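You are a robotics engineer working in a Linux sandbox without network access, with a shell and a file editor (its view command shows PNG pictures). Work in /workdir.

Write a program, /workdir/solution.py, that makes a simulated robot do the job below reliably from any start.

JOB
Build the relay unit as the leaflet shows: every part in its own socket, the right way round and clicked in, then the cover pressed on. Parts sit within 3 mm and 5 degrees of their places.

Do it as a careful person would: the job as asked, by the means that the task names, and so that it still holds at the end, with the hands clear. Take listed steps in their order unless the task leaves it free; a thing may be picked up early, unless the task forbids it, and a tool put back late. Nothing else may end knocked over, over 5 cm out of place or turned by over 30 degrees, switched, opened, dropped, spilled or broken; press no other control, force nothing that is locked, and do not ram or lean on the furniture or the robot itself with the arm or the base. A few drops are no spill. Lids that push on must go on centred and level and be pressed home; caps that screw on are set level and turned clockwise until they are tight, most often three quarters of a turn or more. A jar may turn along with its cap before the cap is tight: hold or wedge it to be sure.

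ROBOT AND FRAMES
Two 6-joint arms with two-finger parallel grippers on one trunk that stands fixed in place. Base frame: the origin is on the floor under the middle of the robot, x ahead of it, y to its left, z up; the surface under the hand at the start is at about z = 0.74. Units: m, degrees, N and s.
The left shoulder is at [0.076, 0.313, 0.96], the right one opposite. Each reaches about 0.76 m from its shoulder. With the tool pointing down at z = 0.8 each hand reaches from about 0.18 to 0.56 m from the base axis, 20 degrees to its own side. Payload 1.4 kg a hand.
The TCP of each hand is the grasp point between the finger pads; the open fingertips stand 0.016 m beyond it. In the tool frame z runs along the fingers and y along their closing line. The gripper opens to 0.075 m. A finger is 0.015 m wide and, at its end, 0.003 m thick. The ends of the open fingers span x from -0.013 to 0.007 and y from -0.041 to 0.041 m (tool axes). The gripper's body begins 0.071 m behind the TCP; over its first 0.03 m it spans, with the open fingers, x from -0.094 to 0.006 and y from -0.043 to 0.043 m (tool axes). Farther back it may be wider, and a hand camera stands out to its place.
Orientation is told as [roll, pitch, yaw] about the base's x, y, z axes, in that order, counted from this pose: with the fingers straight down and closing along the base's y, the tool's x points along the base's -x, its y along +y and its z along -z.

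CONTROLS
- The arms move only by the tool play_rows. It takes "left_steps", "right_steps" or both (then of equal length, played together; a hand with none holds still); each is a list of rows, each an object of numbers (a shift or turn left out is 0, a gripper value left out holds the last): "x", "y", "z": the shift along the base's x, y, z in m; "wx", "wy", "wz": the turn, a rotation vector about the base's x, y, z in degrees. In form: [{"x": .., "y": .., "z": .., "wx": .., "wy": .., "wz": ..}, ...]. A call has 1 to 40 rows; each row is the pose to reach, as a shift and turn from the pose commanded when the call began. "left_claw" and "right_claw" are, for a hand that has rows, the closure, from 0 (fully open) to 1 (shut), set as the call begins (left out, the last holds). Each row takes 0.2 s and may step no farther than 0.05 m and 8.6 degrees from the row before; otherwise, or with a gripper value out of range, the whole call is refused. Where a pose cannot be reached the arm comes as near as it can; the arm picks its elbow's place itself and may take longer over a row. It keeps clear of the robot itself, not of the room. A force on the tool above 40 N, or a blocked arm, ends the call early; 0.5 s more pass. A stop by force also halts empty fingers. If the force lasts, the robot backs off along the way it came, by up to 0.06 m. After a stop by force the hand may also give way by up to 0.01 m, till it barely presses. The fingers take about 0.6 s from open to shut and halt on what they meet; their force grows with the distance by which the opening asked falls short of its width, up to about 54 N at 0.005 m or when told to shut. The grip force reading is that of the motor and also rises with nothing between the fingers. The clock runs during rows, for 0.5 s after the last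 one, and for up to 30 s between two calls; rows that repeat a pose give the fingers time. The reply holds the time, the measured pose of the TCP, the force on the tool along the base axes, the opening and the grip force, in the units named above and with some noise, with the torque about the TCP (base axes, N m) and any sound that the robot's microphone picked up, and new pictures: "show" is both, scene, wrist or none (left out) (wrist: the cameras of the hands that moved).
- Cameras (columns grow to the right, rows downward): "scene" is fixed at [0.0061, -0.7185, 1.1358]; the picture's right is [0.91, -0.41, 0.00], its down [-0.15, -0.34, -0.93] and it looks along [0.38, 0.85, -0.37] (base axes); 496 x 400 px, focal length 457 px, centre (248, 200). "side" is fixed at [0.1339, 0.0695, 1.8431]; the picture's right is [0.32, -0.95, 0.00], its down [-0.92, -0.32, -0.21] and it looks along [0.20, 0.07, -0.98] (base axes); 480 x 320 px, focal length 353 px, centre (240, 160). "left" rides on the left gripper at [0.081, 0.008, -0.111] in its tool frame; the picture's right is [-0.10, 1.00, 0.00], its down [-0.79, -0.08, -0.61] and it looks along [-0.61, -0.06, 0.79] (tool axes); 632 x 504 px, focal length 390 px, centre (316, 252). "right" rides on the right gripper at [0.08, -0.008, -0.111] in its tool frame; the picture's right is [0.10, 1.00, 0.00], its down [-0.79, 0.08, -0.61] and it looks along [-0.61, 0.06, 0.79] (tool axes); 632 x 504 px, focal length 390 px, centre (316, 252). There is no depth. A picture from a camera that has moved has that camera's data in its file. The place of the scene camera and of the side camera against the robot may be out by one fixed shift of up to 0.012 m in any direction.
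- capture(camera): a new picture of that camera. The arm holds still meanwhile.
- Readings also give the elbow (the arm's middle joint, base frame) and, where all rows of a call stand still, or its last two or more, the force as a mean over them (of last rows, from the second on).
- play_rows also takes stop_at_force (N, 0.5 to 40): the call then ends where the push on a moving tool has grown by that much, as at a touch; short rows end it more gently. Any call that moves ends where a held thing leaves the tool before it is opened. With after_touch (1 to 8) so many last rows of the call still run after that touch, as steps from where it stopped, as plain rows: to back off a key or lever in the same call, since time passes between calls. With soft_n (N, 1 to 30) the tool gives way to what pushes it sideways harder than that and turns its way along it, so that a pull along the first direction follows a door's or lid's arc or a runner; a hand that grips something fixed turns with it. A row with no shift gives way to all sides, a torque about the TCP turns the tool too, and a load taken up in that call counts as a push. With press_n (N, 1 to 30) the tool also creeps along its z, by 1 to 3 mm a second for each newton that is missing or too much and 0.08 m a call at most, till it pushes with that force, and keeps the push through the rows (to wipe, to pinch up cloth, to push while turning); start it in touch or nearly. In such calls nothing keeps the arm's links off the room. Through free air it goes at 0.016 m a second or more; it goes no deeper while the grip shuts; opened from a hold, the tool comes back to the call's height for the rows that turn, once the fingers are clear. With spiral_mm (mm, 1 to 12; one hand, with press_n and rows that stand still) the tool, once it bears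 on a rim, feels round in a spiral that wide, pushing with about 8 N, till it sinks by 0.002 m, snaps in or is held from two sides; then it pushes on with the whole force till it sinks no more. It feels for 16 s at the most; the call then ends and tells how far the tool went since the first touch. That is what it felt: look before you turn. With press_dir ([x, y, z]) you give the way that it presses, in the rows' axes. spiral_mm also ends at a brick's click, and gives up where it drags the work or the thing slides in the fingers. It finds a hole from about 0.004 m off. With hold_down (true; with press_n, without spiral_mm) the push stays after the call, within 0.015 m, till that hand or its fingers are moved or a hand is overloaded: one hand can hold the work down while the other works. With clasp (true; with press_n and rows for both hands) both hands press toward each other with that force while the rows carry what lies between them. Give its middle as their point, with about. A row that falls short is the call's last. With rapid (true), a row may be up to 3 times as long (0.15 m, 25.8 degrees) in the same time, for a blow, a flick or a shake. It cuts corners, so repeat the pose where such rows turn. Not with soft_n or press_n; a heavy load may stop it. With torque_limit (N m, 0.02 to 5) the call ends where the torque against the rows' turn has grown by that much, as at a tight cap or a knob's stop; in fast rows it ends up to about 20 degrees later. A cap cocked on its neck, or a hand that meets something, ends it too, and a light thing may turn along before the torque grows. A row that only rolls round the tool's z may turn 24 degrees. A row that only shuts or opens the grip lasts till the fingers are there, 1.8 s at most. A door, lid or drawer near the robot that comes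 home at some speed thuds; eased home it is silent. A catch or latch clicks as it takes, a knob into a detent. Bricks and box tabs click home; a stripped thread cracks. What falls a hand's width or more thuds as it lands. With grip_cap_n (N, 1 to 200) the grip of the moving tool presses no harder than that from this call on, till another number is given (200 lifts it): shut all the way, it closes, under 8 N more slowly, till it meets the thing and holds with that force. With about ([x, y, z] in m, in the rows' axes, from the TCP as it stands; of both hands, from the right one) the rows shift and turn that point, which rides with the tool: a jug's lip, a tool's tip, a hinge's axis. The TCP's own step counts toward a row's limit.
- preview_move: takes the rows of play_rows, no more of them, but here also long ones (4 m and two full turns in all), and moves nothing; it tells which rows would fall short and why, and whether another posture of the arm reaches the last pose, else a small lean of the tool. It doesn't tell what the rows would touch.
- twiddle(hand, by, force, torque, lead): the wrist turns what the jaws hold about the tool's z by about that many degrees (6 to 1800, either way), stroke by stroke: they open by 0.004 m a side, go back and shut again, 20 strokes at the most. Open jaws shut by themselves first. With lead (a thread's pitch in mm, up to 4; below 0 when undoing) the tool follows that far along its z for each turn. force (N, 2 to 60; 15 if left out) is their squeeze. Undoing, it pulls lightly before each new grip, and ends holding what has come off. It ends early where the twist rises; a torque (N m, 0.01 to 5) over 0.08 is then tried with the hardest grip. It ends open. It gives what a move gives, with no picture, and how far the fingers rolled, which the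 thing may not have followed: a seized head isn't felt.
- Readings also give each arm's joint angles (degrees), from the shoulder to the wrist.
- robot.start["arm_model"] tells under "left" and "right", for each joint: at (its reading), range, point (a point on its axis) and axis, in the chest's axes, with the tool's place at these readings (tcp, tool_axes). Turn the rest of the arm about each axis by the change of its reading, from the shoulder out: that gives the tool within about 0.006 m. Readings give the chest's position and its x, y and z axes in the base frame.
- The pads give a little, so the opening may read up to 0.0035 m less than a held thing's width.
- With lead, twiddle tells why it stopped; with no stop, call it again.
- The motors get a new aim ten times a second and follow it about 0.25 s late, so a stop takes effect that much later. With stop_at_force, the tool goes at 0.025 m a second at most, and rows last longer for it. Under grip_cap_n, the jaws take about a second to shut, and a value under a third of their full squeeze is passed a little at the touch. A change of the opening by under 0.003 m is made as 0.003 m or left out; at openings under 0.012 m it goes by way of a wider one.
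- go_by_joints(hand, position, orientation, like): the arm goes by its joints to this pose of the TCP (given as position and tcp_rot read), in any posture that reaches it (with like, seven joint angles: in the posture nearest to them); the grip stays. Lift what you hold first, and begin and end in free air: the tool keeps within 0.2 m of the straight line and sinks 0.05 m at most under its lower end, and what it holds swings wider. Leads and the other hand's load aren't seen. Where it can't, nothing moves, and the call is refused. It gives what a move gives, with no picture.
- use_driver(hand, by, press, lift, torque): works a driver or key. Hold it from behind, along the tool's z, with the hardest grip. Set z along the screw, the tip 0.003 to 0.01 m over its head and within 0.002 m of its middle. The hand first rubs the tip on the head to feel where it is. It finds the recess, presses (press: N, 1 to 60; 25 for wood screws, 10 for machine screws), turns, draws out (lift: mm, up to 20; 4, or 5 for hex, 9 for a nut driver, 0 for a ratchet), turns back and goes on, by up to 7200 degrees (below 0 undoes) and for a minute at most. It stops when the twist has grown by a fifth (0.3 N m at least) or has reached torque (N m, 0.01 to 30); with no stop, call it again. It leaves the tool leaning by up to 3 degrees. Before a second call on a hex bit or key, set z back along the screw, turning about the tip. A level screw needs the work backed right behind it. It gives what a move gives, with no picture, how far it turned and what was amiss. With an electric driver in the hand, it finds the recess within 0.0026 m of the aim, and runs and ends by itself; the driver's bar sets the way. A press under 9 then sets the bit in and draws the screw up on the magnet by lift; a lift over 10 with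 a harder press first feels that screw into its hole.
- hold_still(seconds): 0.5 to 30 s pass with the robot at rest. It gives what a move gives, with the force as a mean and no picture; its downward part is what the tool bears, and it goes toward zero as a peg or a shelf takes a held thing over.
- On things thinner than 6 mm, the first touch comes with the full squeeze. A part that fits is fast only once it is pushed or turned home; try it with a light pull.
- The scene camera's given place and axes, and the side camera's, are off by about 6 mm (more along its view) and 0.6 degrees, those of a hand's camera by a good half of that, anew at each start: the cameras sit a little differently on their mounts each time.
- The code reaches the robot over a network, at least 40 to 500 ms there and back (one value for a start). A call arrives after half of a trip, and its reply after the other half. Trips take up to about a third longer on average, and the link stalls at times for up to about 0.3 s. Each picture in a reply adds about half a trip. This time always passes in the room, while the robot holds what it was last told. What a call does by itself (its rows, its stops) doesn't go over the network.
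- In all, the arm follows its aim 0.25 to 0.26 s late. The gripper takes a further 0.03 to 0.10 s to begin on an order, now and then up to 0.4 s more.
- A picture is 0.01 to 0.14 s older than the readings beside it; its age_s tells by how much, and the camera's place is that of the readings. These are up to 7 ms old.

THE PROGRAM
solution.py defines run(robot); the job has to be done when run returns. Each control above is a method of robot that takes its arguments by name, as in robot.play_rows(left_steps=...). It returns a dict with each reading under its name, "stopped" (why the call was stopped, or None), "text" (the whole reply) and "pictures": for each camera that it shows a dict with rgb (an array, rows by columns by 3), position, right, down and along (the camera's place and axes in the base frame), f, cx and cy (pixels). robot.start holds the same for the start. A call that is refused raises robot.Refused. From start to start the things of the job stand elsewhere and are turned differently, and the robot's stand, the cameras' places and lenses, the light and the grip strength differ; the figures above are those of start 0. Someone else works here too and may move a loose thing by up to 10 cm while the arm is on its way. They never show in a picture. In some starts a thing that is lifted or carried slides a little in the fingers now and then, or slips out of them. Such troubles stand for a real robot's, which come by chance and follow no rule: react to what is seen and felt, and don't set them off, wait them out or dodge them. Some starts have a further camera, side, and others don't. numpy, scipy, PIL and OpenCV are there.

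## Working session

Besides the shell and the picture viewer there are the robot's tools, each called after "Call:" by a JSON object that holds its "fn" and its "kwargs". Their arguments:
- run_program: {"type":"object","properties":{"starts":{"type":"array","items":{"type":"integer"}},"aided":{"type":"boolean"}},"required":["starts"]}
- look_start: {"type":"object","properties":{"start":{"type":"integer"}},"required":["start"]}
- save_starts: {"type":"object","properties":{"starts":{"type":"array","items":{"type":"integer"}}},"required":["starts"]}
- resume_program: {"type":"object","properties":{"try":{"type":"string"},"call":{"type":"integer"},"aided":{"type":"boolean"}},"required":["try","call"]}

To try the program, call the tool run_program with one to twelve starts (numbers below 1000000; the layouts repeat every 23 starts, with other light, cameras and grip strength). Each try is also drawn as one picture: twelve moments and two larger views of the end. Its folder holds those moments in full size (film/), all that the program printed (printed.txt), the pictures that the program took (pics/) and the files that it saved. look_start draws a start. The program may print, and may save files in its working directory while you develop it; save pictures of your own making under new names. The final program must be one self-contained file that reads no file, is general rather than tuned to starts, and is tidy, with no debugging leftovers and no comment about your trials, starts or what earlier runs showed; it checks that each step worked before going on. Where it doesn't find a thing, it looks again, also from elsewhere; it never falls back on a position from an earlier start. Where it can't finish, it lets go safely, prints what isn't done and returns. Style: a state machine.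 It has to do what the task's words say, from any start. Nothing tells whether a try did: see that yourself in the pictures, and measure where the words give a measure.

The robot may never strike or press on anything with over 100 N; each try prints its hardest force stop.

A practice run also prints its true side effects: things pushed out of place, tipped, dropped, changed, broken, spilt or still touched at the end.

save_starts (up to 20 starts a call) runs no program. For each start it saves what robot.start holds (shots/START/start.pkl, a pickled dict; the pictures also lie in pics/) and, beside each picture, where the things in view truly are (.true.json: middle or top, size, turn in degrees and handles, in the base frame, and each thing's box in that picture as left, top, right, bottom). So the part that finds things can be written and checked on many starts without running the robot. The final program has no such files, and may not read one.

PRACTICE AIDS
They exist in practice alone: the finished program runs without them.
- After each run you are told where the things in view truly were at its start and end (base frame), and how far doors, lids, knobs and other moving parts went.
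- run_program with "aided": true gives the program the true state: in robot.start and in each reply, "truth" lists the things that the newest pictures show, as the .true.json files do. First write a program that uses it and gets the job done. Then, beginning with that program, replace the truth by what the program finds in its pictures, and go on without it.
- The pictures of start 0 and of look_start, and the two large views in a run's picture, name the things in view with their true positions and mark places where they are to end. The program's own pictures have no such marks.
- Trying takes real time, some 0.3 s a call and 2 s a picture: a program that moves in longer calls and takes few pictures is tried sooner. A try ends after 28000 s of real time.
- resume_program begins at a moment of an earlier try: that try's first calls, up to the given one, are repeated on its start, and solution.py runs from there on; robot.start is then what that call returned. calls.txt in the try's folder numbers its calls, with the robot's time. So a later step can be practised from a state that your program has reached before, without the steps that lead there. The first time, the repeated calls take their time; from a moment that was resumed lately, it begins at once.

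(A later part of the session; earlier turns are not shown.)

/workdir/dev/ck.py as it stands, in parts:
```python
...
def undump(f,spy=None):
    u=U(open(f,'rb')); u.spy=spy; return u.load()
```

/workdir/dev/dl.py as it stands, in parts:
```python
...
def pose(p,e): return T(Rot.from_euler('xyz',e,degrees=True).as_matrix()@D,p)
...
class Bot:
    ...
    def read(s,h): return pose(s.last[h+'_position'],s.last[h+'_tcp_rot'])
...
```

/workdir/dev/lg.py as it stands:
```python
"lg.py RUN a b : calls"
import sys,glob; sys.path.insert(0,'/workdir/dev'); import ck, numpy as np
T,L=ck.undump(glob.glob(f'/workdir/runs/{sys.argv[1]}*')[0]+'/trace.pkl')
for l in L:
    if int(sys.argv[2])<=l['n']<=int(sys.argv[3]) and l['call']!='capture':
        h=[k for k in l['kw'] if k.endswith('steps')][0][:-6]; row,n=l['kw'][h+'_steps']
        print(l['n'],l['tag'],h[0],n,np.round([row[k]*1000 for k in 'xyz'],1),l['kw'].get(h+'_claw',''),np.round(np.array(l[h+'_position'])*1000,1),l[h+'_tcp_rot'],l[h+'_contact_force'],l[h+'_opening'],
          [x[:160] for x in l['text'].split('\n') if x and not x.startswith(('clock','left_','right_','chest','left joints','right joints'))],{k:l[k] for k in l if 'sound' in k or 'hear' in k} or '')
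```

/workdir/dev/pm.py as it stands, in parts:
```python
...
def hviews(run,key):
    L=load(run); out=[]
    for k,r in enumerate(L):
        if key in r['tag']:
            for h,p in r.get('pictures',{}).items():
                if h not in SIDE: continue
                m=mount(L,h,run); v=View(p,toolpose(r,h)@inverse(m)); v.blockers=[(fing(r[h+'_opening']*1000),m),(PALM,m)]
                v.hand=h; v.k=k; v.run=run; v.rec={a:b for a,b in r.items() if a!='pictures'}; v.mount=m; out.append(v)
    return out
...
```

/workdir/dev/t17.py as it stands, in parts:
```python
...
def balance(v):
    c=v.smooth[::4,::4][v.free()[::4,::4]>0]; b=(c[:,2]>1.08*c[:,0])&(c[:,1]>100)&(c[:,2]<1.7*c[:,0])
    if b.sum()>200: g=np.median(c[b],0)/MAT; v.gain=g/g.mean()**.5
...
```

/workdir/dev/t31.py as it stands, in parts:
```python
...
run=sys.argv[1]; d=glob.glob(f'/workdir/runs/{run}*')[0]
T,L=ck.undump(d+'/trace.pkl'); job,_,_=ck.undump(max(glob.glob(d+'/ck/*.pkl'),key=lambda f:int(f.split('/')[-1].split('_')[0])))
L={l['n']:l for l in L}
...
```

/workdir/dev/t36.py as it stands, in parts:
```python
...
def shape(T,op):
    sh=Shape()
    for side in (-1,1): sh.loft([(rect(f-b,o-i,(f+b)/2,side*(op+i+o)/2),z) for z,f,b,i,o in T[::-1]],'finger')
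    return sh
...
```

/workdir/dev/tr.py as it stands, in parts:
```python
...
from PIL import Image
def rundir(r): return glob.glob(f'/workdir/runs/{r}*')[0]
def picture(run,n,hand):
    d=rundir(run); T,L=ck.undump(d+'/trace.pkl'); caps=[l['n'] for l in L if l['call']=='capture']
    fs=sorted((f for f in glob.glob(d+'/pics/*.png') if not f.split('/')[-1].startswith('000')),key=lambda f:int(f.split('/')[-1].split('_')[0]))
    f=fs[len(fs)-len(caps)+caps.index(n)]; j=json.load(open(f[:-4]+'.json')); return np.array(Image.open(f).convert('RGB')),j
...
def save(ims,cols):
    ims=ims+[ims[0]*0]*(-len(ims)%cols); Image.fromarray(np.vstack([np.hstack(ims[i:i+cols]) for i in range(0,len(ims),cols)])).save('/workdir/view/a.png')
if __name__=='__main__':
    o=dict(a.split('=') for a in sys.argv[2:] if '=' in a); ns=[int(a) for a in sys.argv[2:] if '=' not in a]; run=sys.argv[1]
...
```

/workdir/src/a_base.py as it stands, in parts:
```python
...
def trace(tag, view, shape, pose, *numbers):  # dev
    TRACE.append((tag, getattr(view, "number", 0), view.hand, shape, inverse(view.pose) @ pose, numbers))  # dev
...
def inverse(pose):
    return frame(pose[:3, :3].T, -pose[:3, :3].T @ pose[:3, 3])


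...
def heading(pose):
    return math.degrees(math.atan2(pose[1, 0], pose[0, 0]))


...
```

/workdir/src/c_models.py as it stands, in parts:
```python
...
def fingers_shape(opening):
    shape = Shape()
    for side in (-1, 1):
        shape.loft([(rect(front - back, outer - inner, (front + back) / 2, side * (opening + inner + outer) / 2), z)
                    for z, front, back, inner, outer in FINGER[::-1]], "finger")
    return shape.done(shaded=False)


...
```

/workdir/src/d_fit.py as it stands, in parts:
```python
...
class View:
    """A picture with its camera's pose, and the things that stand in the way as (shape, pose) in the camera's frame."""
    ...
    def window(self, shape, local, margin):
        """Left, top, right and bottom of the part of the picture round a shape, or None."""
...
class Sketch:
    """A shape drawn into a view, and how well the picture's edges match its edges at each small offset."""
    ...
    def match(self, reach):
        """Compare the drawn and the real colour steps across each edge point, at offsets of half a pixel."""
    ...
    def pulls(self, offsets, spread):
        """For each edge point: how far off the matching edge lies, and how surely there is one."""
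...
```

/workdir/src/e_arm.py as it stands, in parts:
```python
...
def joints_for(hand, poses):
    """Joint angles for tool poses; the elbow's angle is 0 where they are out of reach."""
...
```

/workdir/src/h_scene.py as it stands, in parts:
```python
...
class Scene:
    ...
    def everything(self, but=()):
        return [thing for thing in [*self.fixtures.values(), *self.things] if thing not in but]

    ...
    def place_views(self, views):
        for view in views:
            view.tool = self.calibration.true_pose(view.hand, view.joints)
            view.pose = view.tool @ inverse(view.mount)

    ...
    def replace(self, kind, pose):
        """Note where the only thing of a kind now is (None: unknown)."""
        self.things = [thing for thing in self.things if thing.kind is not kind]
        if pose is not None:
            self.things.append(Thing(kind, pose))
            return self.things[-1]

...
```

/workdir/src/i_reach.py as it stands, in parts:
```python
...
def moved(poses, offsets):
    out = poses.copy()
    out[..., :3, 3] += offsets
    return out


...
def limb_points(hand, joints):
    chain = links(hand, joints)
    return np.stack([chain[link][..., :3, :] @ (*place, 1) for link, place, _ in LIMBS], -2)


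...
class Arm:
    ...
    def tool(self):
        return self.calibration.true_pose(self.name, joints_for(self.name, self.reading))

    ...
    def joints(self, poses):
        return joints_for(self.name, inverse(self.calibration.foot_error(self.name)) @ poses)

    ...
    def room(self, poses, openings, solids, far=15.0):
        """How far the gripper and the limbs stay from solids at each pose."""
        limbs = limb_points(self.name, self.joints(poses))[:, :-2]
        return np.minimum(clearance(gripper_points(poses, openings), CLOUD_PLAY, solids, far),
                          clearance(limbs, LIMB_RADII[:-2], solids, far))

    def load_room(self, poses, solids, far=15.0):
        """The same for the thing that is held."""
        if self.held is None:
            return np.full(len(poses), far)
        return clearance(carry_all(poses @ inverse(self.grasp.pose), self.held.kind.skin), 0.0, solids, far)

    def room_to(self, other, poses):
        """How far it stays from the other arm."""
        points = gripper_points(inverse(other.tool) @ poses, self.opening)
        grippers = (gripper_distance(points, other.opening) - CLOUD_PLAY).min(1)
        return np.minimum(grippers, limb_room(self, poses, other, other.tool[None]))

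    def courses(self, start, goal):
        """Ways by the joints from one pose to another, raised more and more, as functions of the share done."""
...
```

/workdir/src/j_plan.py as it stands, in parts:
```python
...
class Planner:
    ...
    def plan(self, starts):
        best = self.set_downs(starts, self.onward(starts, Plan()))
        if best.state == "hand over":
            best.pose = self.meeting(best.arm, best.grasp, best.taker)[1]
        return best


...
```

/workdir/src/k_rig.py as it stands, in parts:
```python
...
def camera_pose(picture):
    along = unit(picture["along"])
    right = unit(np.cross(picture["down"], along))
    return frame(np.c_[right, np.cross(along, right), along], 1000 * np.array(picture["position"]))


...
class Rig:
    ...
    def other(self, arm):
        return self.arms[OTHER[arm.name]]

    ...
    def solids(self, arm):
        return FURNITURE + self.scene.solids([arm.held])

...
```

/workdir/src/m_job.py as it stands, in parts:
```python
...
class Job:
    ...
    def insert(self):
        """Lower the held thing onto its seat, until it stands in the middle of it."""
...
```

Call:
{"fn": "run_program", "kwargs": {"starts": [0,1,6,12], "aided": true}}

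```text
start 0: the program ran to its end; ended at 810 s after 452 calls; force stops 0; side effects: none; picture: runs/023_start0/film.png
truly, at the start (base frame, m): relay board middle [0.284, 0.487, 0.769], turned -57.0 degrees; orange relay middle [0.719, 0.421, 0.746], turned 136.0 degrees; red fuse middle [0.258, -0.068, 0.742], turned -7.0 degrees; terminal block middle [0.257, 0.076, 0.747], turned 67.0 degrees; blue relay middle [0.503, 0.389, 0.754], turned -98.0 degrees; yellow fuse middle [0.579, 0.057, 0.742], turned -33.0 degrees; terminal block middle [0.313, 0.081, 0.747], turned -20.0 degrees; blue relay middle [0.485, 0.277, 0.754], turned 90.0 degrees; blue fuse middle [0.499, -0.274, 0.742], turned 88.0 degrees; terminal block middle [0.649, -0.132, 0.747], turned -105.0 degrees; orange relay middle [0.578, 0.421, 0.751], turned -9.0 degrees; green fuse middle [0.598, -0.219, 0.742], turned -145.0 degrees; terminal block middle [0.445, -0.116, 0.755], turned -105.0 degrees; radio module middle [0.581, 0.207, 0.748], turned 94.0 degrees; heat sink middle [0.566, 0.563, 0.75], turned 51.0 degrees; clear cover middle [0.326, -0.225, 0.763], turned 92.0 degrees
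truly, at the end (base frame, m): relay board middle [0.432, 0.151, 0.775], turned -90.0 degrees; orange relay middle [0.719, 0.421, 0.746], turned 136.0 degrees; red fuse middle [0.471, 0.223, 0.775], turned -90.0 degrees; terminal block middle [0.257, 0.076, 0.747], turned 67.0 degrees; blue relay middle [0.432, 0.192, 0.78], turned -90.0 degrees; yellow fuse middle [0.579, 0.057, 0.742], turned -33.0 degrees; terminal block middle [0.313, 0.081, 0.747], turned -20.0 degrees; blue relay middle [0.432, 0.11, 0.78], turned -90.0 degrees; blue fuse middle [0.499, -0.274, 0.742], turned 88.0 degrees; terminal block middle [0.649, -0.132, 0.747], turned -105.0 degrees; orange relay middle [0.578, 0.421, 0.751], turned -8.0 degrees; green fuse middle [0.471, 0.079, 0.775], turned 90.0 degrees; terminal block middle [0.39, 0.223, 0.775], turned -90.0 degrees; radio module middle [0.581, 0.207, 0.748], turned 94.0 degrees; heat sink middle [0.566, 0.563, 0.75], turned 51.0 degrees; clear cover middle [0.326, -0.225, 0.763], turned 92.0 degrees
ll last):
  File "/workdir/dev/devrun.py", line 19, in run
    try: state=state(); row=row if spy.tag=='recover' else 0
               ~~~~~^^
  File "/workdir/src/m_job.py", line 287, in recover
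    self.step.tries += 1
    ^^^^^^^^^^^^^^^
AttributeError: 'NoneType' object has no attribute 'tries'

calls 452 troubles 44 done x-xx-x--xx------ 685s

start 1: the program ran to its end; ended at 1258 s after 2535 calls; force stops 0; side effects: ru terminal2 is still touched; picture: runs/023_start1/film.png
truly, at the start (base frame, m): relay board middle [0.343, 0.224, 0.769], turned -97.0 degrees; orange relay middle [0.404, 0.448, 0.746], turned 36.0 degrees; red fuse middle [0.582, -0.049, 0.742], turned -61.0 degrees; terminal block middle [0.577, -0.273, 0.748], turned -138.0 degrees; blue relay middle [0.498, 0.286, 0.763], turned -94.0 degrees; yellow fuse middle [0.489, -0.355, 0.75], turned -113.0 degrees; terminal block middle [0.433, -0.249, 0.755], turned -74.0 degrees; blue relay middle [0.536, 0.236, 0.754], turned 93.0 degrees; blue fuse middle [0.476, -0.154, 0.747], turned 52.0 degrees; terminal block middle [0.329, -0.071, 0.748], turned 83.0 degrees; orange relay middle [0.501, 0.334, 0.763], turned -94.0 degrees; green fuse middle [0.572, 0.055, 0.742], turned -80.0 degrees; terminal block middle [0.573, -0.317, 0.747], turned -44.0 degrees; radio module middle [0.57, 0.32, 0.756], turned 79.0 degrees; heat sink middle [0.57, 0.156, 0.75], turned 109.0 degrees; clear cover middle [0.304, -0.269, 0.763], turned -115.0 degrees
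truly, at the end (base frame, m): relay board middle [0.433, 0.001, 0.775], turned -90.0 degrees; orange relay middle [0.433, -0.071, 0.78], turned -90.0 degrees; red fuse middle [0.582, -0.049, 0.742], turned -61.0 degrees; terminal block middle [0.254, -0.086, 0.748], turned -127.0 degrees; blue relay middle [0.433, 0.042, 0.78], turned -90.0 degrees; yellow fuse middle [0.489, -0.355, 0.75], turned -113.0 degrees; terminal block middle [0.39, 0.073, 0.775], turned -90.0 degrees; blue relay middle [0.433, -0.04, 0.78], turned -90.0 degrees; blue fuse middle [0.476, -0.154, 0.747], turned 52.0 degrees; terminal block middle [0.326, -0.078, 0.844], turned -115.0 degrees; orange relay middle [0.432, 0.073, 0.781], turned -90.0 degrees; green fuse middle [0.572, 0.055, 0.742], turned -80.0 degrees; terminal block middle [0.573, -0.317, 0.747], turned -44.0 degrees; radio module middle [0.57, 0.32, 0.756], turned 79.0 degrees; heat sink middle [0.57, 0.156, 0.75], turned 109.0 degrees; clear cover middle [0.304, -0.269, 0.763], turned -115.0 degrees
calls 1300 troubles 1242 done xxxxx----x------ 1342s

start 6: the program ran to its end; ended at 501 s after 334 calls; force stops 0; side effects: none; picture: runs/023_start6/film.png
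truly, at the start (base frame, m): relay board middle [0.333, 0.174, 0.769], turned 113.0 degrees; orange relay middle [0.478, 0.283, 0.753], turned -180.0 degrees; red fuse middle [0.561, -0.26, 0.75], turned -166.0 degrees; terminal block middle [0.422, -0.229, 0.747], turned -91.0 degrees; blue relay middle [0.479, 0.187, 0.753], turned -180.0 degrees; yellow fuse middle [0.464, -0.408, 0.742], turned -122.0 degrees; terminal block middle [0.565, -0.483, 0.747], turned 79.0 degrees; blue relay middle [0.563, 0.146, 0.754], turned -93.0 degrees; blue fuse middle [0.572, -0.363, 0.75], turned 77.0 degrees; terminal block middle [0.33, -0.181, 0.747], turned 64.0 degrees; orange relay middle [0.64, 0.223, 0.746], turned 65.0 degrees; green fuse middle [0.623, -0.433, 0.742], turned 159.0 degrees; terminal block middle [0.545, -0.409, 0.755], turned -134.0 degrees; radio module middle [0.628, 0.261, 0.749], turned -180.0 degrees; heat sink middle [0.588, 0.082, 0.75], turned -48.0 degrees; clear cover middle [0.363, -0.363, 0.763], turned -94.0 degrees
truly, at the end (base frame, m): relay board middle [0.483, -0.05, 0.775], turned -90.0 degrees; orange relay middle [0.478, 0.283, 0.753], turned -180.0 degrees; red fuse middle [0.561, -0.26, 0.75], turned -166.0 degrees; terminal block middle [0.422, -0.229, 0.747], turned -91.0 degrees; blue relay middle [0.479, 0.187, 0.753], turned -180.0 degrees; yellow fuse middle [0.464, -0.408, 0.742], turned -122.0 degrees; terminal block middle [0.565, -0.483, 0.747], turned 79.0 degrees; blue relay middle [0.563, 0.146, 0.754], turned -93.0 degrees; blue fuse middle [0.572, -0.363, 0.75], turned 77.0 degrees; terminal block middle [0.33, -0.181, 0.747], turned 64.0 degrees; orange relay middle [0.64, 0.223, 0.746], turned 65.0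 degrees; green fuse middle [0.623, -0.433, 0.742], turned 159.0 degrees; terminal block middle [0.545, -0.409, 0.755], turned -134.0 degrees; radio module middle [0.628, 0.261, 0.749], turned -180.0 degrees; heat sink middle [0.588, 0.082, 0.75], turned -48.0 degrees; clear cover middle [0.363, -0.363, 0.763], turned -94.0 degrees
ll last):
  File "/workdir/dev/devrun.py", line 19, in run
    try: state=state(); row=row if spy.tag=='recover' else 0
               ~~~~~^^
  File "/workdir/src/m_job.py", line 287, in recover
    self.step.tries += 1
    ^^^^^^^^^^^^^^^
AttributeError: 'NoneType' object has no attribute 'tries'

calls 334 troubles 112 done x--------------- 663s

start 12: the program ran to its end; ended at 1299 s after 670 calls; force stops 0; side effects: none; picture: runs/023_start12/film.png
truly, at the start (base frame, m): relay board middle [0.247, 0.501, 0.768], turned 117.0 degrees; orange relay middle [0.518, 0.605, 0.746], turned 86.0 degrees; red fuse middle [0.545, -0.283, 0.742], turned -104.0 degrees; terminal block middle [0.411, -0.287, 0.747], turned -76.0 degrees; blue relay middle [0.557, 0.413, 0.754], turned -34.0 degrees; yellow fuse middle [0.325, -0.264, 0.742], turned -80.0 degrees; terminal block middle [0.616, -0.145, 0.747], turned 139.0 degrees; blue relay middle [0.317, 0.255, 0.746], turned 168.0 degrees; blue fuse middle [0.508, -0.034, 0.75], turned -106.0 degrees; terminal block middle [0.232, -0.153, 0.747], turned -6.0 degrees; orange relay middle [0.465, 0.556, 0.746], turned 42.0 degrees; green fuse middle [0.303, 0.124, 0.742], turned 65.0 degrees; terminal block middle [0.456, 0.018, 0.747], turned 168.0 degrees; radio module middle [0.433, 0.47, 0.756], turned 157.0 degrees; heat sink middle [0.619, 0.459,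 0.75], turned 49.0 degrees; clear cover middle [0.325, -0.126, 0.763], turned -87.0 degrees
truly, at the end (base frame, m): relay board middle [0.432, 0.15, 0.775], turned -90.0 degrees; orange relay middle [0.432, 0.078, 0.78], turned -90.0 degrees; red fuse middle [0.545, -0.283, 0.742], turned -104.0 degrees; terminal block middle [0.39, 0.222, 0.775], turned -90.0 degrees; blue relay middle [0.432, 0.109, 0.78], turned -90.0 degrees; yellow fuse middle [0.325, -0.264, 0.742], turned -80.0 degrees; terminal block middle [0.616, -0.145, 0.747], turned 139.0 degrees; blue relay middle [0.432, 0.191, 0.781], turned -90.0 degrees; blue fuse middle [0.508, -0.034, 0.75], turned -106.0 degrees; terminal block middle [0.39, 0.191, 0.775], turned -89.0 degrees; orange relay middle [0.432, 0.222, 0.78], turned -90.0 degrees; green fuse middle [0.471, 0.078, 0.775], turned 90.0 degrees; terminal block middle [0.456, 0.018, 0.747], turned 168.0 degrees; radio module middle [0.433, 0.47, 0.756], turned 157.0 degrees; heat sink middle [0.619, 0.459, 0.75], turned 49.0 degrees; clear cover middle [0.325, -0.126, 0.763], turned -87.0 degrees
ll last):
  File "/workdir/dev/devrun.py", line 19, in run
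    try: state=state(); row=row if spy.tag=='recover' else 0
               ~~~~~^^
  File "/workdir/src/m_job.py", line 287, in recover
    self.step.tries += 1
    ^^^^^^^^^^^^^^^
AttributeError: 'NoneType' object has no attribute 'tries'

calls 639 troubles 34 done xxxxx---xxx----- 672s
```

```bash
cd /workdir; cat > dev/st.py <<'E'
"st.py RUN : compact story"
import sys,glob,re
for d in sorted(glob.glob(f'/workdir/runs/{sys.argv[1]}*')):
    out=[];last=None;kind=None
    for l in open(d+'/log.txt'):
        m=re.match(r'\[(\d+)\] \d+s (\w+) ?(.*)',l)
        if m:
            if m[2] in('choose','recover','hold','survey'): continue
            if m[3]!=kind: out.append('\n '+m[3]+':'); kind=m[3]
            out.append(f'{m[2][:4]}{m[1]}')
        elif l.startswith('TROUBLE'): out.append('!'+re.sub(r'\b(the|a|as they should|be)\b ?','',' '.join(l.split()[3:]))[:44].replace(kind or '#','~').strip()+'!')
        elif l.startswith('Traceback'): out.append('CRASH')
    s=' '.join(out); s='\n'.join(x[:int(sys.argv[2]) if len(sys.argv)>2 else 330] for x in s.split('\n'))
    print(d.split('/')[-1],s)
E
python dev/st.py 023
```

```text
023_start0 
 board: insp32 pick34 inse43 push68 
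 orange relay: insp74 pick78 !no way to take ~! 
 blue relay: insp80 pick84 set_94 insp100 pick106 hand119 inse142 push151 insp158 pick160 hand175 inse204 !right arm found no free way! inse205 !right arm found no free way! inse206 !right arm found no free way! put_206 sear210 insp212 pick214 inse228 push237 
 orange relay: insp244 pick251 !no way to take ~! 
 red fuse: insp253 pick256 hand267 inse286 push297 
 yellow fuse: insp304 pick307 !no way to take ~! 
 blue fuse: insp309 pick314 !no way to take ~! 
 green fuse: insp316 pick318 set_332 insp338 pick343 hand355 inse374 push387 
 terminal block: insp394 pick397 hand406 inse428 push437 insp444 !right arm found no free way! insp451 !right arm found no free way! insp451 !right arm found no free way! insp451 !right arm found no free way! insp451 !right arm found no free way! insp451 !right arm found no free way! insp451 !right arm found no free way! insp451
 heat sink: insp451 !right arm found no free way! insp451 !right arm found no free way! insp451 !right arm found no free way! insp451 !right arm found no free way! insp451 !right arm found no free way! insp451 !right arm found no free way! 
 radio module: insp451 !right arm found no free way! insp451 !right arm found no free way! insp451 !right arm found no free way! insp451 !right arm found no free way! insp451 !right arm found no free way! insp451 !right arm found no free way! 
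 cover: insp451 !right arm found no free way! insp451 !right arm found no free way! insp451 !right arm found no free way! insp451 !right arm found no free way! insp451 !right arm found no free way! insp451 !right arm found no free way! 
 : fini451 !right arm found no free way! CRASH
023_start1 
 board: insp32 pick34 inse47 push64 
 orange relay: insp70 pick72 inse85 push96 
 blue relay: insp104 pick106 inse120 push137 insp144 pick146 hand159 inse194 push234 
 orange relay: insp242 pick245 hand256 inse273 push295 
 red fuse: insp303 pick308 !no way to take ~! 
 yellow fuse: insp310 pick314 !no way to take ~! 
 blue fuse: insp316 pick320 !no way to take ~! 
 green fuse: insp322 pick325 !no way to take ~! 
 terminal block: insp327 pick332 hand343 inse366 push413 insp420 pick425 hand434 !~ in hand could not made out! !~ in hand could not made out! !~ in hand could not made out! put_448 insp454 pick459 hand472 !move was refused: row 1 steps farther than r! hand475 !move was refused: row 1 steps farther than r! hand478 !move was refu
023_start12 
 board: insp32 pick34 inse45 push61 
 orange relay: insp67 pick69 set_80 insp87 pick91 hand102 inse121 push144 
 blue relay: insp152 pick156 set_165 insp171 pick176 hand185 inse213 push234 insp241 pick245 hand259 inse281 push347 
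 orange relay: insp354 pick359 set_370 insp377 pick379 hand391 inse407 push430 
 red fuse: insp437 pick442 !no way to take ~! 
 yellow fuse: insp444 pick448 !no way to take ~! 
 blue fuse: insp450 pick452 !no way to take ~! 
 green fuse: insp454 pick461 hand480 inse506 push519 
 terminal block: insp527 pick530 hand541 inse563 push580 insp587 pick592 hand602 inse619 push628 insp635 insp638 !move was refused: row 1 steps farther than r! insp638 !move was refused: row 1 steps farther than r! insp638 !move was refused: row 1 steps farther than r! insp638 !move was refused: row 1 steps farther than r! insp6
 heat sink: insp638 !move was refused: row 1 steps farther than r! insp638 !move was refused: row 1 steps farther than r! insp638 !move was refused: row 1 steps farther than r! insp638 !move was refused: row 1 steps farther than r! insp638 !move was refused: row 1 steps farther than r! insp638 !move was refused: row 1 steps fart
 radio module: insp638 !move was refused: row 1 steps farther than r! insp638 !move was refused: row 1 steps farther than r! insp638 !move was refused: row 1 steps farther than r! insp638 !move was refused: row 1 steps farther than r! insp638 !move was refused: row 1 steps farther than r! insp638 !move was refused: row 1 steps f
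 cover: insp638 !move was refused: row 1 steps farther than r! insp638 !move was refused: row 1 steps farther than r! insp638 !move was refused: row 1 steps farther than r! insp638 !move was refused: row 1 steps farther than r! insp638 !move was refused: row 1 steps farther than r! insp638 !move was refused: row 1 steps farther 
 : fini638 !move was refused: row 1 steps farther than r! CRASH
023_start6 
 board: insp32 pick34 inse45 !left arm found no free way! inse48 !left arm found no free way! inse51 !left arm found no free way! put_51 set_51 insp58 pick60 inse74 !left arm found no free way! inse77 !left arm found no free way! inse78 !left arm found no free way! put_78 set_78 insp84 pick86 inse99 !~ did not find its seat! ins
 orange relay: insp332 !left arm found no free way! insp334 !left arm found no free way! insp334 !left arm found no free way! insp334 !left arm found no free way! insp334 !left arm found no free way! insp334 !left arm found no free way! 
 blue relay: insp334 !left arm found no free way! insp334 !left arm found no free way! insp334 !left arm found no free way! insp334 !left arm found no free way! insp334 !left arm found no free way! insp334 !left arm found no free way! insp334 !left arm found no free way! insp334 !left arm found no free way! insp334 !left arm fou
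 orange relay: insp334 !left arm found no free way! insp334 !left arm found no free way! insp334 !left arm found no free way! insp334 !left arm found no free way! insp334 !left arm found no free way! insp334 !left arm found no free way! 
 red fuse: insp334 !left arm found no free way! insp334 !left arm found no free way! insp334 !left arm found no free way! insp334 !left arm found no free way! insp334 !left arm found no free way! insp334 !left arm found no free way! 
 yellow fuse: insp334 !left arm found no free way! insp334 !left arm found no free way! insp334 !left arm found no free way! insp334 !left arm found no free way! insp334 !left arm found no free way! insp334 !left arm found no free way! 
 blue fuse: insp334 !left arm found no free way! insp334 !left arm found no free way! insp334 !left arm found no free way! insp334 !left arm found no free way! insp334 !left arm found no free way! insp334 !left arm found no free way! 
 green fuse: insp334 !left arm found no free way! insp334 !left arm found no free way! insp334 !left arm found no free way! insp334 !left arm found no free way! insp334 !left arm found no free way! insp334 !left arm found no free way! 
 terminal block: insp334 !left arm found no free way! insp334 !left arm found no free way! insp334 !left arm found no free way! insp334 !left arm found no free way! insp334 !left arm found no free way! insp334 !left arm found no free way! insp334 !left arm found no free way! insp334 !left arm found no free way! insp334 !left arm
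 heat sink: insp334 !left arm found no free way! insp334 !left arm found no free way! insp334 !left arm found no free way! insp334 !left arm found no free way! insp334 !left arm found no free way! insp334 !left arm found no free way! 
 radio module: sear334 !left arm found no free way! sear334 !left arm found no free way! sear334 !left arm found no free way! sear334 !left arm found no free way! sear334 !left arm found no free way! sear334 !left arm found no free way! 
 cover: insp334 !left arm found no free way! insp334 !left arm found no free way! insp334 !left arm found no free way! insp334 !left arm found no free way! insp334 !left arm found no free way! insp334 !left arm found no free way! 
 : fini334 !left arm found no free way! CRASH
```

```bash
cd /workdir; python - <<'E'
s=open('dev/st.py').read()
s=s.replace("    s=' '.join(out);","""    o2=[]
    for x in out:
        k=re.sub(r'\\d','',x)
        if x[0]=='!' and [re.sub(r'\\d','',y) for y in o2[-3:-1]]==[re.sub(r'\\d','',o2[-1]),k]: o2.pop(); continue
        o2.append(x)
    s=' '.join(o2[:int(sys.argv[3]) if len(sys.argv)>3 else 999]);""")
open('dev/st.py','w').write(s)
E
cat > dev/ld.py <<'E'
"load a checkpoint offline"
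import sys,glob,time; sys.path.insert(0,'/workdir/dev'); import ck
from m_job import *
np.set_printoptions(precision=1,suppress=True,linewidth=170)
def ckfile(run,n):
    d=glob.glob(f'/workdir/runs/{run}*')[0]; return glob.glob(f'{d}/ck/{n}_*.pkl')
def load(run,n,state=''):
    f=[f for f in ckfile(run,n) if state in f.split('/')[-1]][0]; return ck.undump(f)[0]
def why(job,arm,goal):
    rig=job.rig; other=rig.other(arm); solids=rig.solids(arm)+[STRAY_THINGS]; start=arm.tool
    print('start',start[:3,3],arm.joints(start),'goal',goal[:3,3],arm.joints(goal),'other',other.tool[:3,3])
    for c in arm.courses(start,goal)[:5]:
        p=c(np.linspace(0,1,13)); j=arm.joints(p)
        print(' room',arm.room(p,arm.opening,solids,30),'load',arm.load_room(p,solids,30).min(),'oth',arm.room_to(other,p).min(),'lim',((j>LOW_LIMIT-2)&(j<HIGH_LIMIT+2)).all(0)*1)
E
cat > dev/t39.py <<'E'
from ld import *
j=load('023_start0',204,'insert'); a=j.plan.arm; why(j,a,moved(j.plan.pose@a.grasp.pose,28*UP))
j=load('023_start0',451,'inspect'); a=j.arms['right']; why(j,a,a.home)
j=load('023_start6',48,'insert'); a=j.plan.arm; why(j,a,moved(j.plan.pose@a.grasp.pose,31*UP))
j=load('023_start6',334,'inspect'); a=j.arms['left']; why(j,a,a.home)
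E
cd dev; python t39.py; cd ..; python dev/lg.py 023_start12 634 639 | cut -c1-330;  python dev/lg.py 023_start1/ 470 475 | cut -c1-330
```

```text
start [324.7  66.9 880.2] [ 66.   19.8 128.7 -12.3 -17.  -98.5] goal [424.1 116.8 830.5] [ 52.9  60.7  49.5  50.1 -22.9  47.2] other [281.  428.8 952.7]
 room [26 30 30 30 28 24 18 13 10 13 16 18 20] load 20 oth 167.52127075195312 lim [1 1 1 1 1 1]
 room [26 30 30 30 30 28 22 17 11 10 14 17 20] load 20 oth 167.74111938476562 lim [1 1 1 1 1 1]
 room [26 29 30 30 30 30 27 22 16 11  9 15 20] load 20 oth 173.1483154296875 lim [1 1 1 1 1 1]
 room [26 23 26 30 30 30 30 28 24 19 12 11 20] load 20 oth 175.87533569335938 lim [1 1 1 1 1 1]
 room [26 30 30 30 30 30 26 20 13  9 13 17 20] load 20 oth 168.03427124023438 lim [1 1 1 1 1 1]
start [314.5 102.  834.1] [ 57.3  58.7  50.2  66.5   9.5 -29.2] goal [ 280. -430.  950.] [-29.8   7.1 105.1  68.8  -0.4   0.2] other [281.3 429.9 947.6]
 room [24  9  1  9 16 23 29 30 30 30 30 30 30] load 30 oth 141.75692749023438 lim [1 1 1 1 1 1]
 room [24  9  2 10 17 23 29 30 30 30 30 30 30] load 30 oth 141.75692749023438 lim [1 1 1 1 1 1]
 room [24  6  9 17 23 29 30 30 30 30 30 30 30] load 30 oth 141.75692749023438 lim [1 1 1 1 1 1]
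 room [24  4 18 25 30 30 30 30 30 30 30 30 30] load 30 oth 141.75692749023438 lim [1 1 1 1 1 1]
 room [24  9  1  7 15 22 28 30 30 30 30 30 30] load 30 oth 141.75692749023438 lim [1 1 1 1 1 1]
start [340.4 146.6 829.4] [-39.4  51.2  78.5  76.8  13.8  25.9] goal [473.9 -45.5 815. ] [ -28.2   53.2   77.5   35.1  -27.  -120.3] other [ 267.7 -427.3  951.5]
 room [ 6  8  9  7  0 -4 -6 -6 -4  0  7 16 23] load -51 oth 270.83282470703125 lim [1 1 1 1 1 0]
 room [ 6  6  6  7  9 10 11 13 14 15 17 20 23] load -21 oth 271.35760498046875 lim [1 1 1 1 1 0]
 room [ 6  5  8 10  9  9  9  9 10 11 14 18 23] load -21 oth 273.48150634765625 lim [1 1 1 1 1 0]
 room [ 6  9 15 17 17 16 16 16 15 15 12 15 23] load -21 oth 276.4549560546875 lim [1 1 1 1 1 0]
 room [ 6  5  8  9  9  8  8  9 10 11 13 17 23] load 18 oth 272.05731201171875 lim [1 1 1 1 1 0]
start [477.2 -51.1 848. ] [ -28.4   51.2   73.9   40.1  -28.  -120.1] goal [280. 430. 950.] [ 30.2   7.1 104.7  68.9   0.3   0.1] other [ 267.8 -427.1  952. ]
 room [20 20 17 18 24 29 30 30 30 30 30 30 30] load 30 oth 312.108154296875 lim [1 1 1 1 1 0]
 room [20 18 15 21 26 30 30 30 30 30 30 30 30] load 30 oth 312.108154296875 lim [1 1 1 1 1 0]
 room [20 15 20 26 30 30 30 30 30 30 30 30 30] load 30 oth 312.108154296875 lim [1 1 1 1 1 0]
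 room [20 15 26 30 30 30 30 30 30 30 30 30 30] load 30 oth 312.108154296875 lim [1 1 1 1 1 0]
 room [20 16 18 23 28 30 30 30 30 30 30 30 30] load 30 oth 312.108154296875 lim [1 1 1 1 1 0]
634 push l 6 [ 1.9 -1.7 31.3]  [391.1 190.9 824.4] [2.1, 15.0, 92.6] [4.3, 1.1, -2.1] 0.0198 [] 
636 inspect l 12 [-112.6  232.4  124.5]  [281.  423.5 947.6] [-1.4, 0.7, 31.3] [-0.4, -0.3, -0.7] 0.0198 [] 
637 inspect r 21 [ 195.9  433.8 -153.2]  [ 227.4 -361.4 1032. ] [1.9, -0.7, -22.8] [-0.2, -0.3, -0.7] 0.0238 ['right hand out of reach, approached as far as the arm can: row 4 (row 4: joint 4 at its end (1 is at the shoulder); short by 0.012 m and 1.0 degrees)'] 
639 finish l 2 [-1.3  0.1  1.5]  [279.8 423.2 949.2] [-1.4, 0.6, 31.3] [1.1, -0.4, -0.7] 0.0198 [] Traceback (most recent call last):
  File "/workdir/dev/lg.py", line 3, in <module>
    T,L=ck.undump(glob.glob(f'/workdir/runs/{sys.argv[1]}*')[0]+'/trace.pkl')
        ~~~~~~~~~^^^^^^^^^^^^^^^^^^^^^^^^^^^^^^^^^^^^^^^^^^^^^^^^^^^^^^^^^^^^
  File "/workdir/dev/ck.py", line 31, in undump
    u=U(open(f,'rb')); u.spy=spy; return u.load()
        ~~~~^^^^^^^^
NotADirectoryError: [Errno 20] Not a directory: '/workdir/runs/023_start1/log.txt/trace.pkl'
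```

```bash
cd /workdir; sed -i 's/^T,L=ck.undump(glob.glob(f.\/workdir\/runs\/{sys.argv\[1\]}\*.)\[0\]/T,L=ck.undump(sorted(glob.glob(f"\/workdir\/runs\/{sys.argv[1]}*"))[0]/' dev/lg.py; sed -i "s/d=glob.glob(f'\/workdir\/runs\/{run}\*')\[0\]/d=sorted(glob.glob(f'\/workdir\/runs\/{run}*'))[0]/" dev/ld.py; sed -i "s/return glob.glob(f'\/workdir\/runs\/{r}\*')\[0\]/return sorted(glob.glob(f'\/workdir\/runs\/{r}*'))[0]/" dev/tr.py; cat > dev/t39.py <<'E'
from ld import *
j=load('023_start0',451,'inspect'); a=j.arms['right']
p=a.courses(a.tool,a.home)[1](np.array([1/6])); print(p[0,:3,3])
for t in j.scene.everything():
    r=a.room(p,a.opening,t.solids(),30)[0]
    if r<30: print(t.kind.name,r,t.middle)
print([a.room(p,a.opening,[f],30)[0] for f in FURNITURE]); print(limb_points('right',a.joints(p))[0])
print(j.scene.fixtures['leaflet'].pose[:3,3],heading(j.scene.fixtures['leaflet'].pose))
E
cd dev; python t39.py; cd ..; python dev/lg.py 023_start1 470 473 | cut -c1-330; sed -n '/^\[420\]/,/^\[454\]/p' runs/023_start1/log.txt | cut -c1-150
```

```text
[387.3   5.1 892. ]
[np.int64(30), np.int64(30), np.int64(30), np.int64(2)]
[[ 153.2 -213.8 1050.3]
 [ 186.9 -182.7 1089.1]
 [ 222.8 -149.5 1130.4]
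 [ 268.1 -107.7 1171.8]
 [ 310.9  -68.1 1157.5]
 [ 353.7  -28.6 1143.2]
 [ 408.    21.7 1130.1]
 [ 411.4   24.8 1056.3]
 [ 406.8   34.6  975.7]
 [ 357.9  -89.   993.6]]
[636.2 140.  740. ] -89.0
470 pick r 1 [0. 0. 0.] 1.0 [329.6 -70.  766.6] [-1.9, -15.6, 94.7] [-0.3, -0.3, 0.5] 0.0129 [] 
471 pick r 6 [-0.2 -4.2 29.2]  [326.  -75.2 792.3] [-1.4, -15.3, 94.6] [-1.2, 0.6, -1.4] 0.0129 [] 
473 recover r 4 [-1.  -1.5 -1.8]  [326.1 -76.4 792.4] [-1.2, -15.1, 94.5] [0.4, 0.3, 0.6] 0.0129 [] 
[420] 405s choose terminal block
[420] 412s inspect terminal block
    first 75.76 0.88 [1. 0. 0.] [ 575.  -280.3  744.4]
    review 236.54 0.83 [1. 0. 0.]
[425] 421s pick terminal block
    plan right hand over 5.22 tilt 15.00 grasp 0.76 14.00
    thing terminal block 0.86 [-1.   1.  -1.6 -0.3  1.7 -0.5]
    thing terminal block 0.83 [-0.1 -0.6  0.2  0.4 -1.2 -0. ]
    close in 14 [ 0.9  0.1 -0.7] 0.83 0.19
    down [ 0.4 -0.2  0.5] 0.00
    gripped 12.90 of 14.00 off [-0.4 -0.3 -0.4  0.  -0.3  0.1]
[433] 427s hold terminal block
    held 0.58 [ 2.6 -0.2 -0.6  0.1 -1.2 -0.1]
    plan right hand over 3.77
[434] 428s hand_over terminal block
    meet l False 234 0.74 [ 2.5 -4.4 -3.3]
    meet r False 62 0.66 [-0.9  0.2 -1.3]
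    meet r True 146 0.72 [-0.1  0.8  0.1]
    meet l True 143 0.88 [-0.6 -1.2  0.4]
    meet l False 209 0.79 [-0.6  8.9  0.3]
    meet r False 49 0.77 [-0.4  0.3 -0.8]
    meet r True 147 0.56 [0. 1. 0.]
    held 0.57 [ 0.2  0.  -0.6 -0.1  0.4  0. ]
    meet l True 170 0.89 [-0.1 -8.  -0.4]
    close in 22 [ 0.3  0.8 -0.4] 0.81 0.23
    meet l False 140 0.81 [-0.4  0.1 -0. ]
    meet r False 60 0.67 [ 0.3 -0.6 -0.9]
    meet r True 148 0.46 [ 0.2  2.1 -0.1]
    held 0.46 [ 0.5  0.  -2.  -0.   1.3  0.1]
TROUBLE 446 hand_over the terminal block in the hand could not be made out
[446] 440s recover terminal block
[446] 440s hold terminal block
    held 0.47 [ 0.7  0.  -2.3 -0.   1.7  0.1]
TROUBLE 447 hold the terminal block in the hand could not be made out
[447] 441s recover terminal block
[447] 441s hold terminal block
    held 0.47 [ 0.7  0.  -2.3 -0.   1.6  0.1]
TROUBLE 448 hold the terminal block in the hand could not be made out
[448] 442s recover terminal block
[448] 442s put_aside terminal block
[454] 448s choose terminal block
```

```bash
cd /workdir; python dev/tr.py 023_start1 425 433 437 438 440 441 z=330 m=20; python dev/lg.py 023_start1 472 472; python - <<'E'
import sys; sys.path.insert(0,'/workdir/dev')
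import ck
T,L=ck.undump('/workdir/runs/023_start1/trace.pkl'); print([(l['n'],l['call'][:4]) for l in L if 420<l['n']<447])
E
```

```text
[(421, 'play'), (422, 'play'), (423, 'capt'), (424, 'play'), (425, 'capt'), (426, 'play'), (427, 'play'), (428, 'capt'), (429, 'play'), (430, 'capt'), (431, 'play'), (432, 'play'), (433, 'play'), (434, 'capt'), (435, 'play'), (436, 'play'), (437, 'play'), (438, 'play'), (439, 'capt'), (440, 'capt'), (441, 'play'), (442, 'capt'), (443, 'capt'), (444, 'play'), (445, 'capt'), (446, 'capt')]
```

View /workdir/view/a.png

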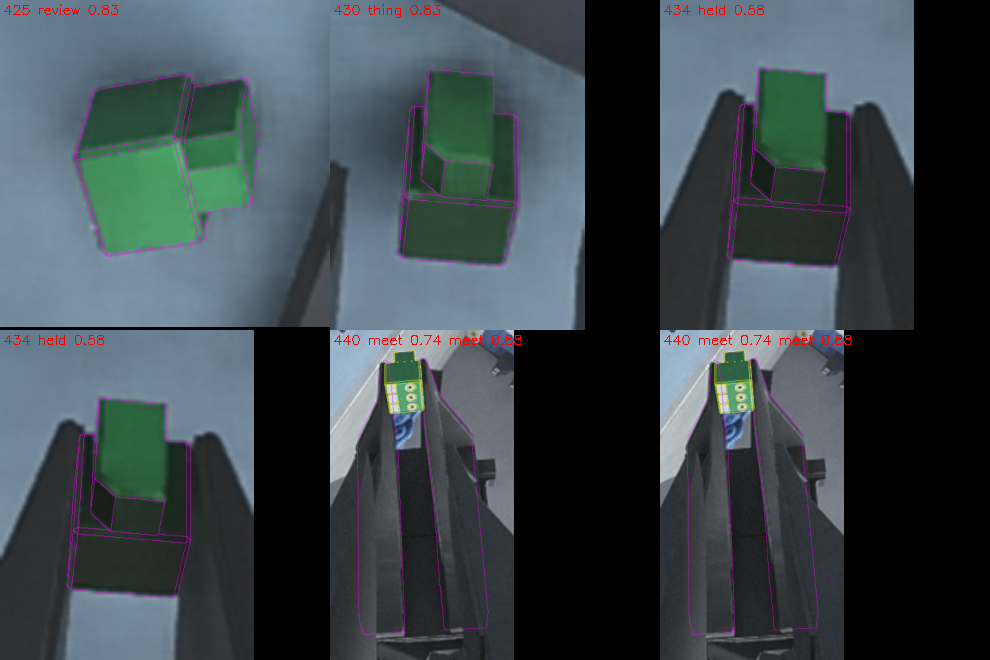

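```bash
cd /workdir; cat > dev/ev.py <<'E'
"ev.py RUN n:tag ... : edge points of traced fits, green found / red missed"
from ld import *
import tr
def view_at(run,n,hand,T=None,L=None):
    d=tr.rundir(run); 
    if L is None: T,L=ck.undump(d+'/trace.pkl')
    fs=sorted(glob.glob(d+'/ck/*.pkl'),key=lambda f:int(f.split('/')[-1].split('_')[0])); job=ck.undump([f for f in fs if int(f.split('/')[-1].split('_')[0])<=n][-1])[0]
    rgb,j=tr.picture(run,n,hand); arm=job.arms[hand]; l=[l for l in L if l['n']<n and l['call']!='capture'][-1]
    v=View(dict(rgb=rgb,f=j['f'],cx=j['cx'],cy=j['cy']),None); 
    arm.reading=camera_pose(j)@arm.nominal_mount; arm.opening=1000*l[hand+'_opening']
    v.hand,v.mount,v.joints=hand,arm.mount,joints_for(hand,arm.reading); v.blockers=[(fingers_shape(round(2*arm.opening)/2),arm.mount),(PALM,arm.mount)]
    job.scene.place_views([v]); 
    if not balance(v): v.gain=arm.gain
    return v,job
def show(v,shape,pose,size=330,extras=(),txt=''):
    s=Sketch(v,shape,pose,2,True,extras); w=v.window(shape,inverse(v.pose)@pose,12); k=size/max(w[2]-w[0],w[3]-w[1])
    im=cv2.resize(v.rgb[w[1]:w[3],w[0]:w[2]],None,fx=k,fy=k,interpolation=cv2.INTER_CUBIC); im=(255*(im/255.)**.6).astype(np.uint8)
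    gaps,sure=s.pulls(np.zeros(s.count),.6)
    for p,q,st in zip(s.pixels,sure,s.strength):
        if st>.3: cv2.circle(im,tuple(np.round((p+.5-w[:2])*k).astype(int)),1 if st<.7 else 2,(255,0,0) if q<.5 else (0,255,255),-1)
    out=np.zeros((size,size,3),np.uint8); out[:im.shape[0],:im.shape[1]]=im[:size,:size]; cv2.putText(out,txt+' %.2f'%(sure@s.strength/s.strength.sum()),(3,14),0,.45,(255,255,0),1); return out
if __name__=='__main__':
    run=sys.argv[1]; T,L=ck.undump(tr.rundir(run)+'/trace.pkl'); ims=[]
    for a in sys.argv[2:]:
        n,tag=(a+':').split(':')[:2]; t=[t for t in T if t[1]==int(n) and tag in t[0]][-1]; v,job=view_at(run,t[1],t[2],T,L); ims.append(show(v,t[3],v.pose@t[4],txt=a))
    tr.save(ims,min(3,len(ims)))
E
cd dev; python ev.py 023_start1 434 442 447
```

```text
(no output)
```

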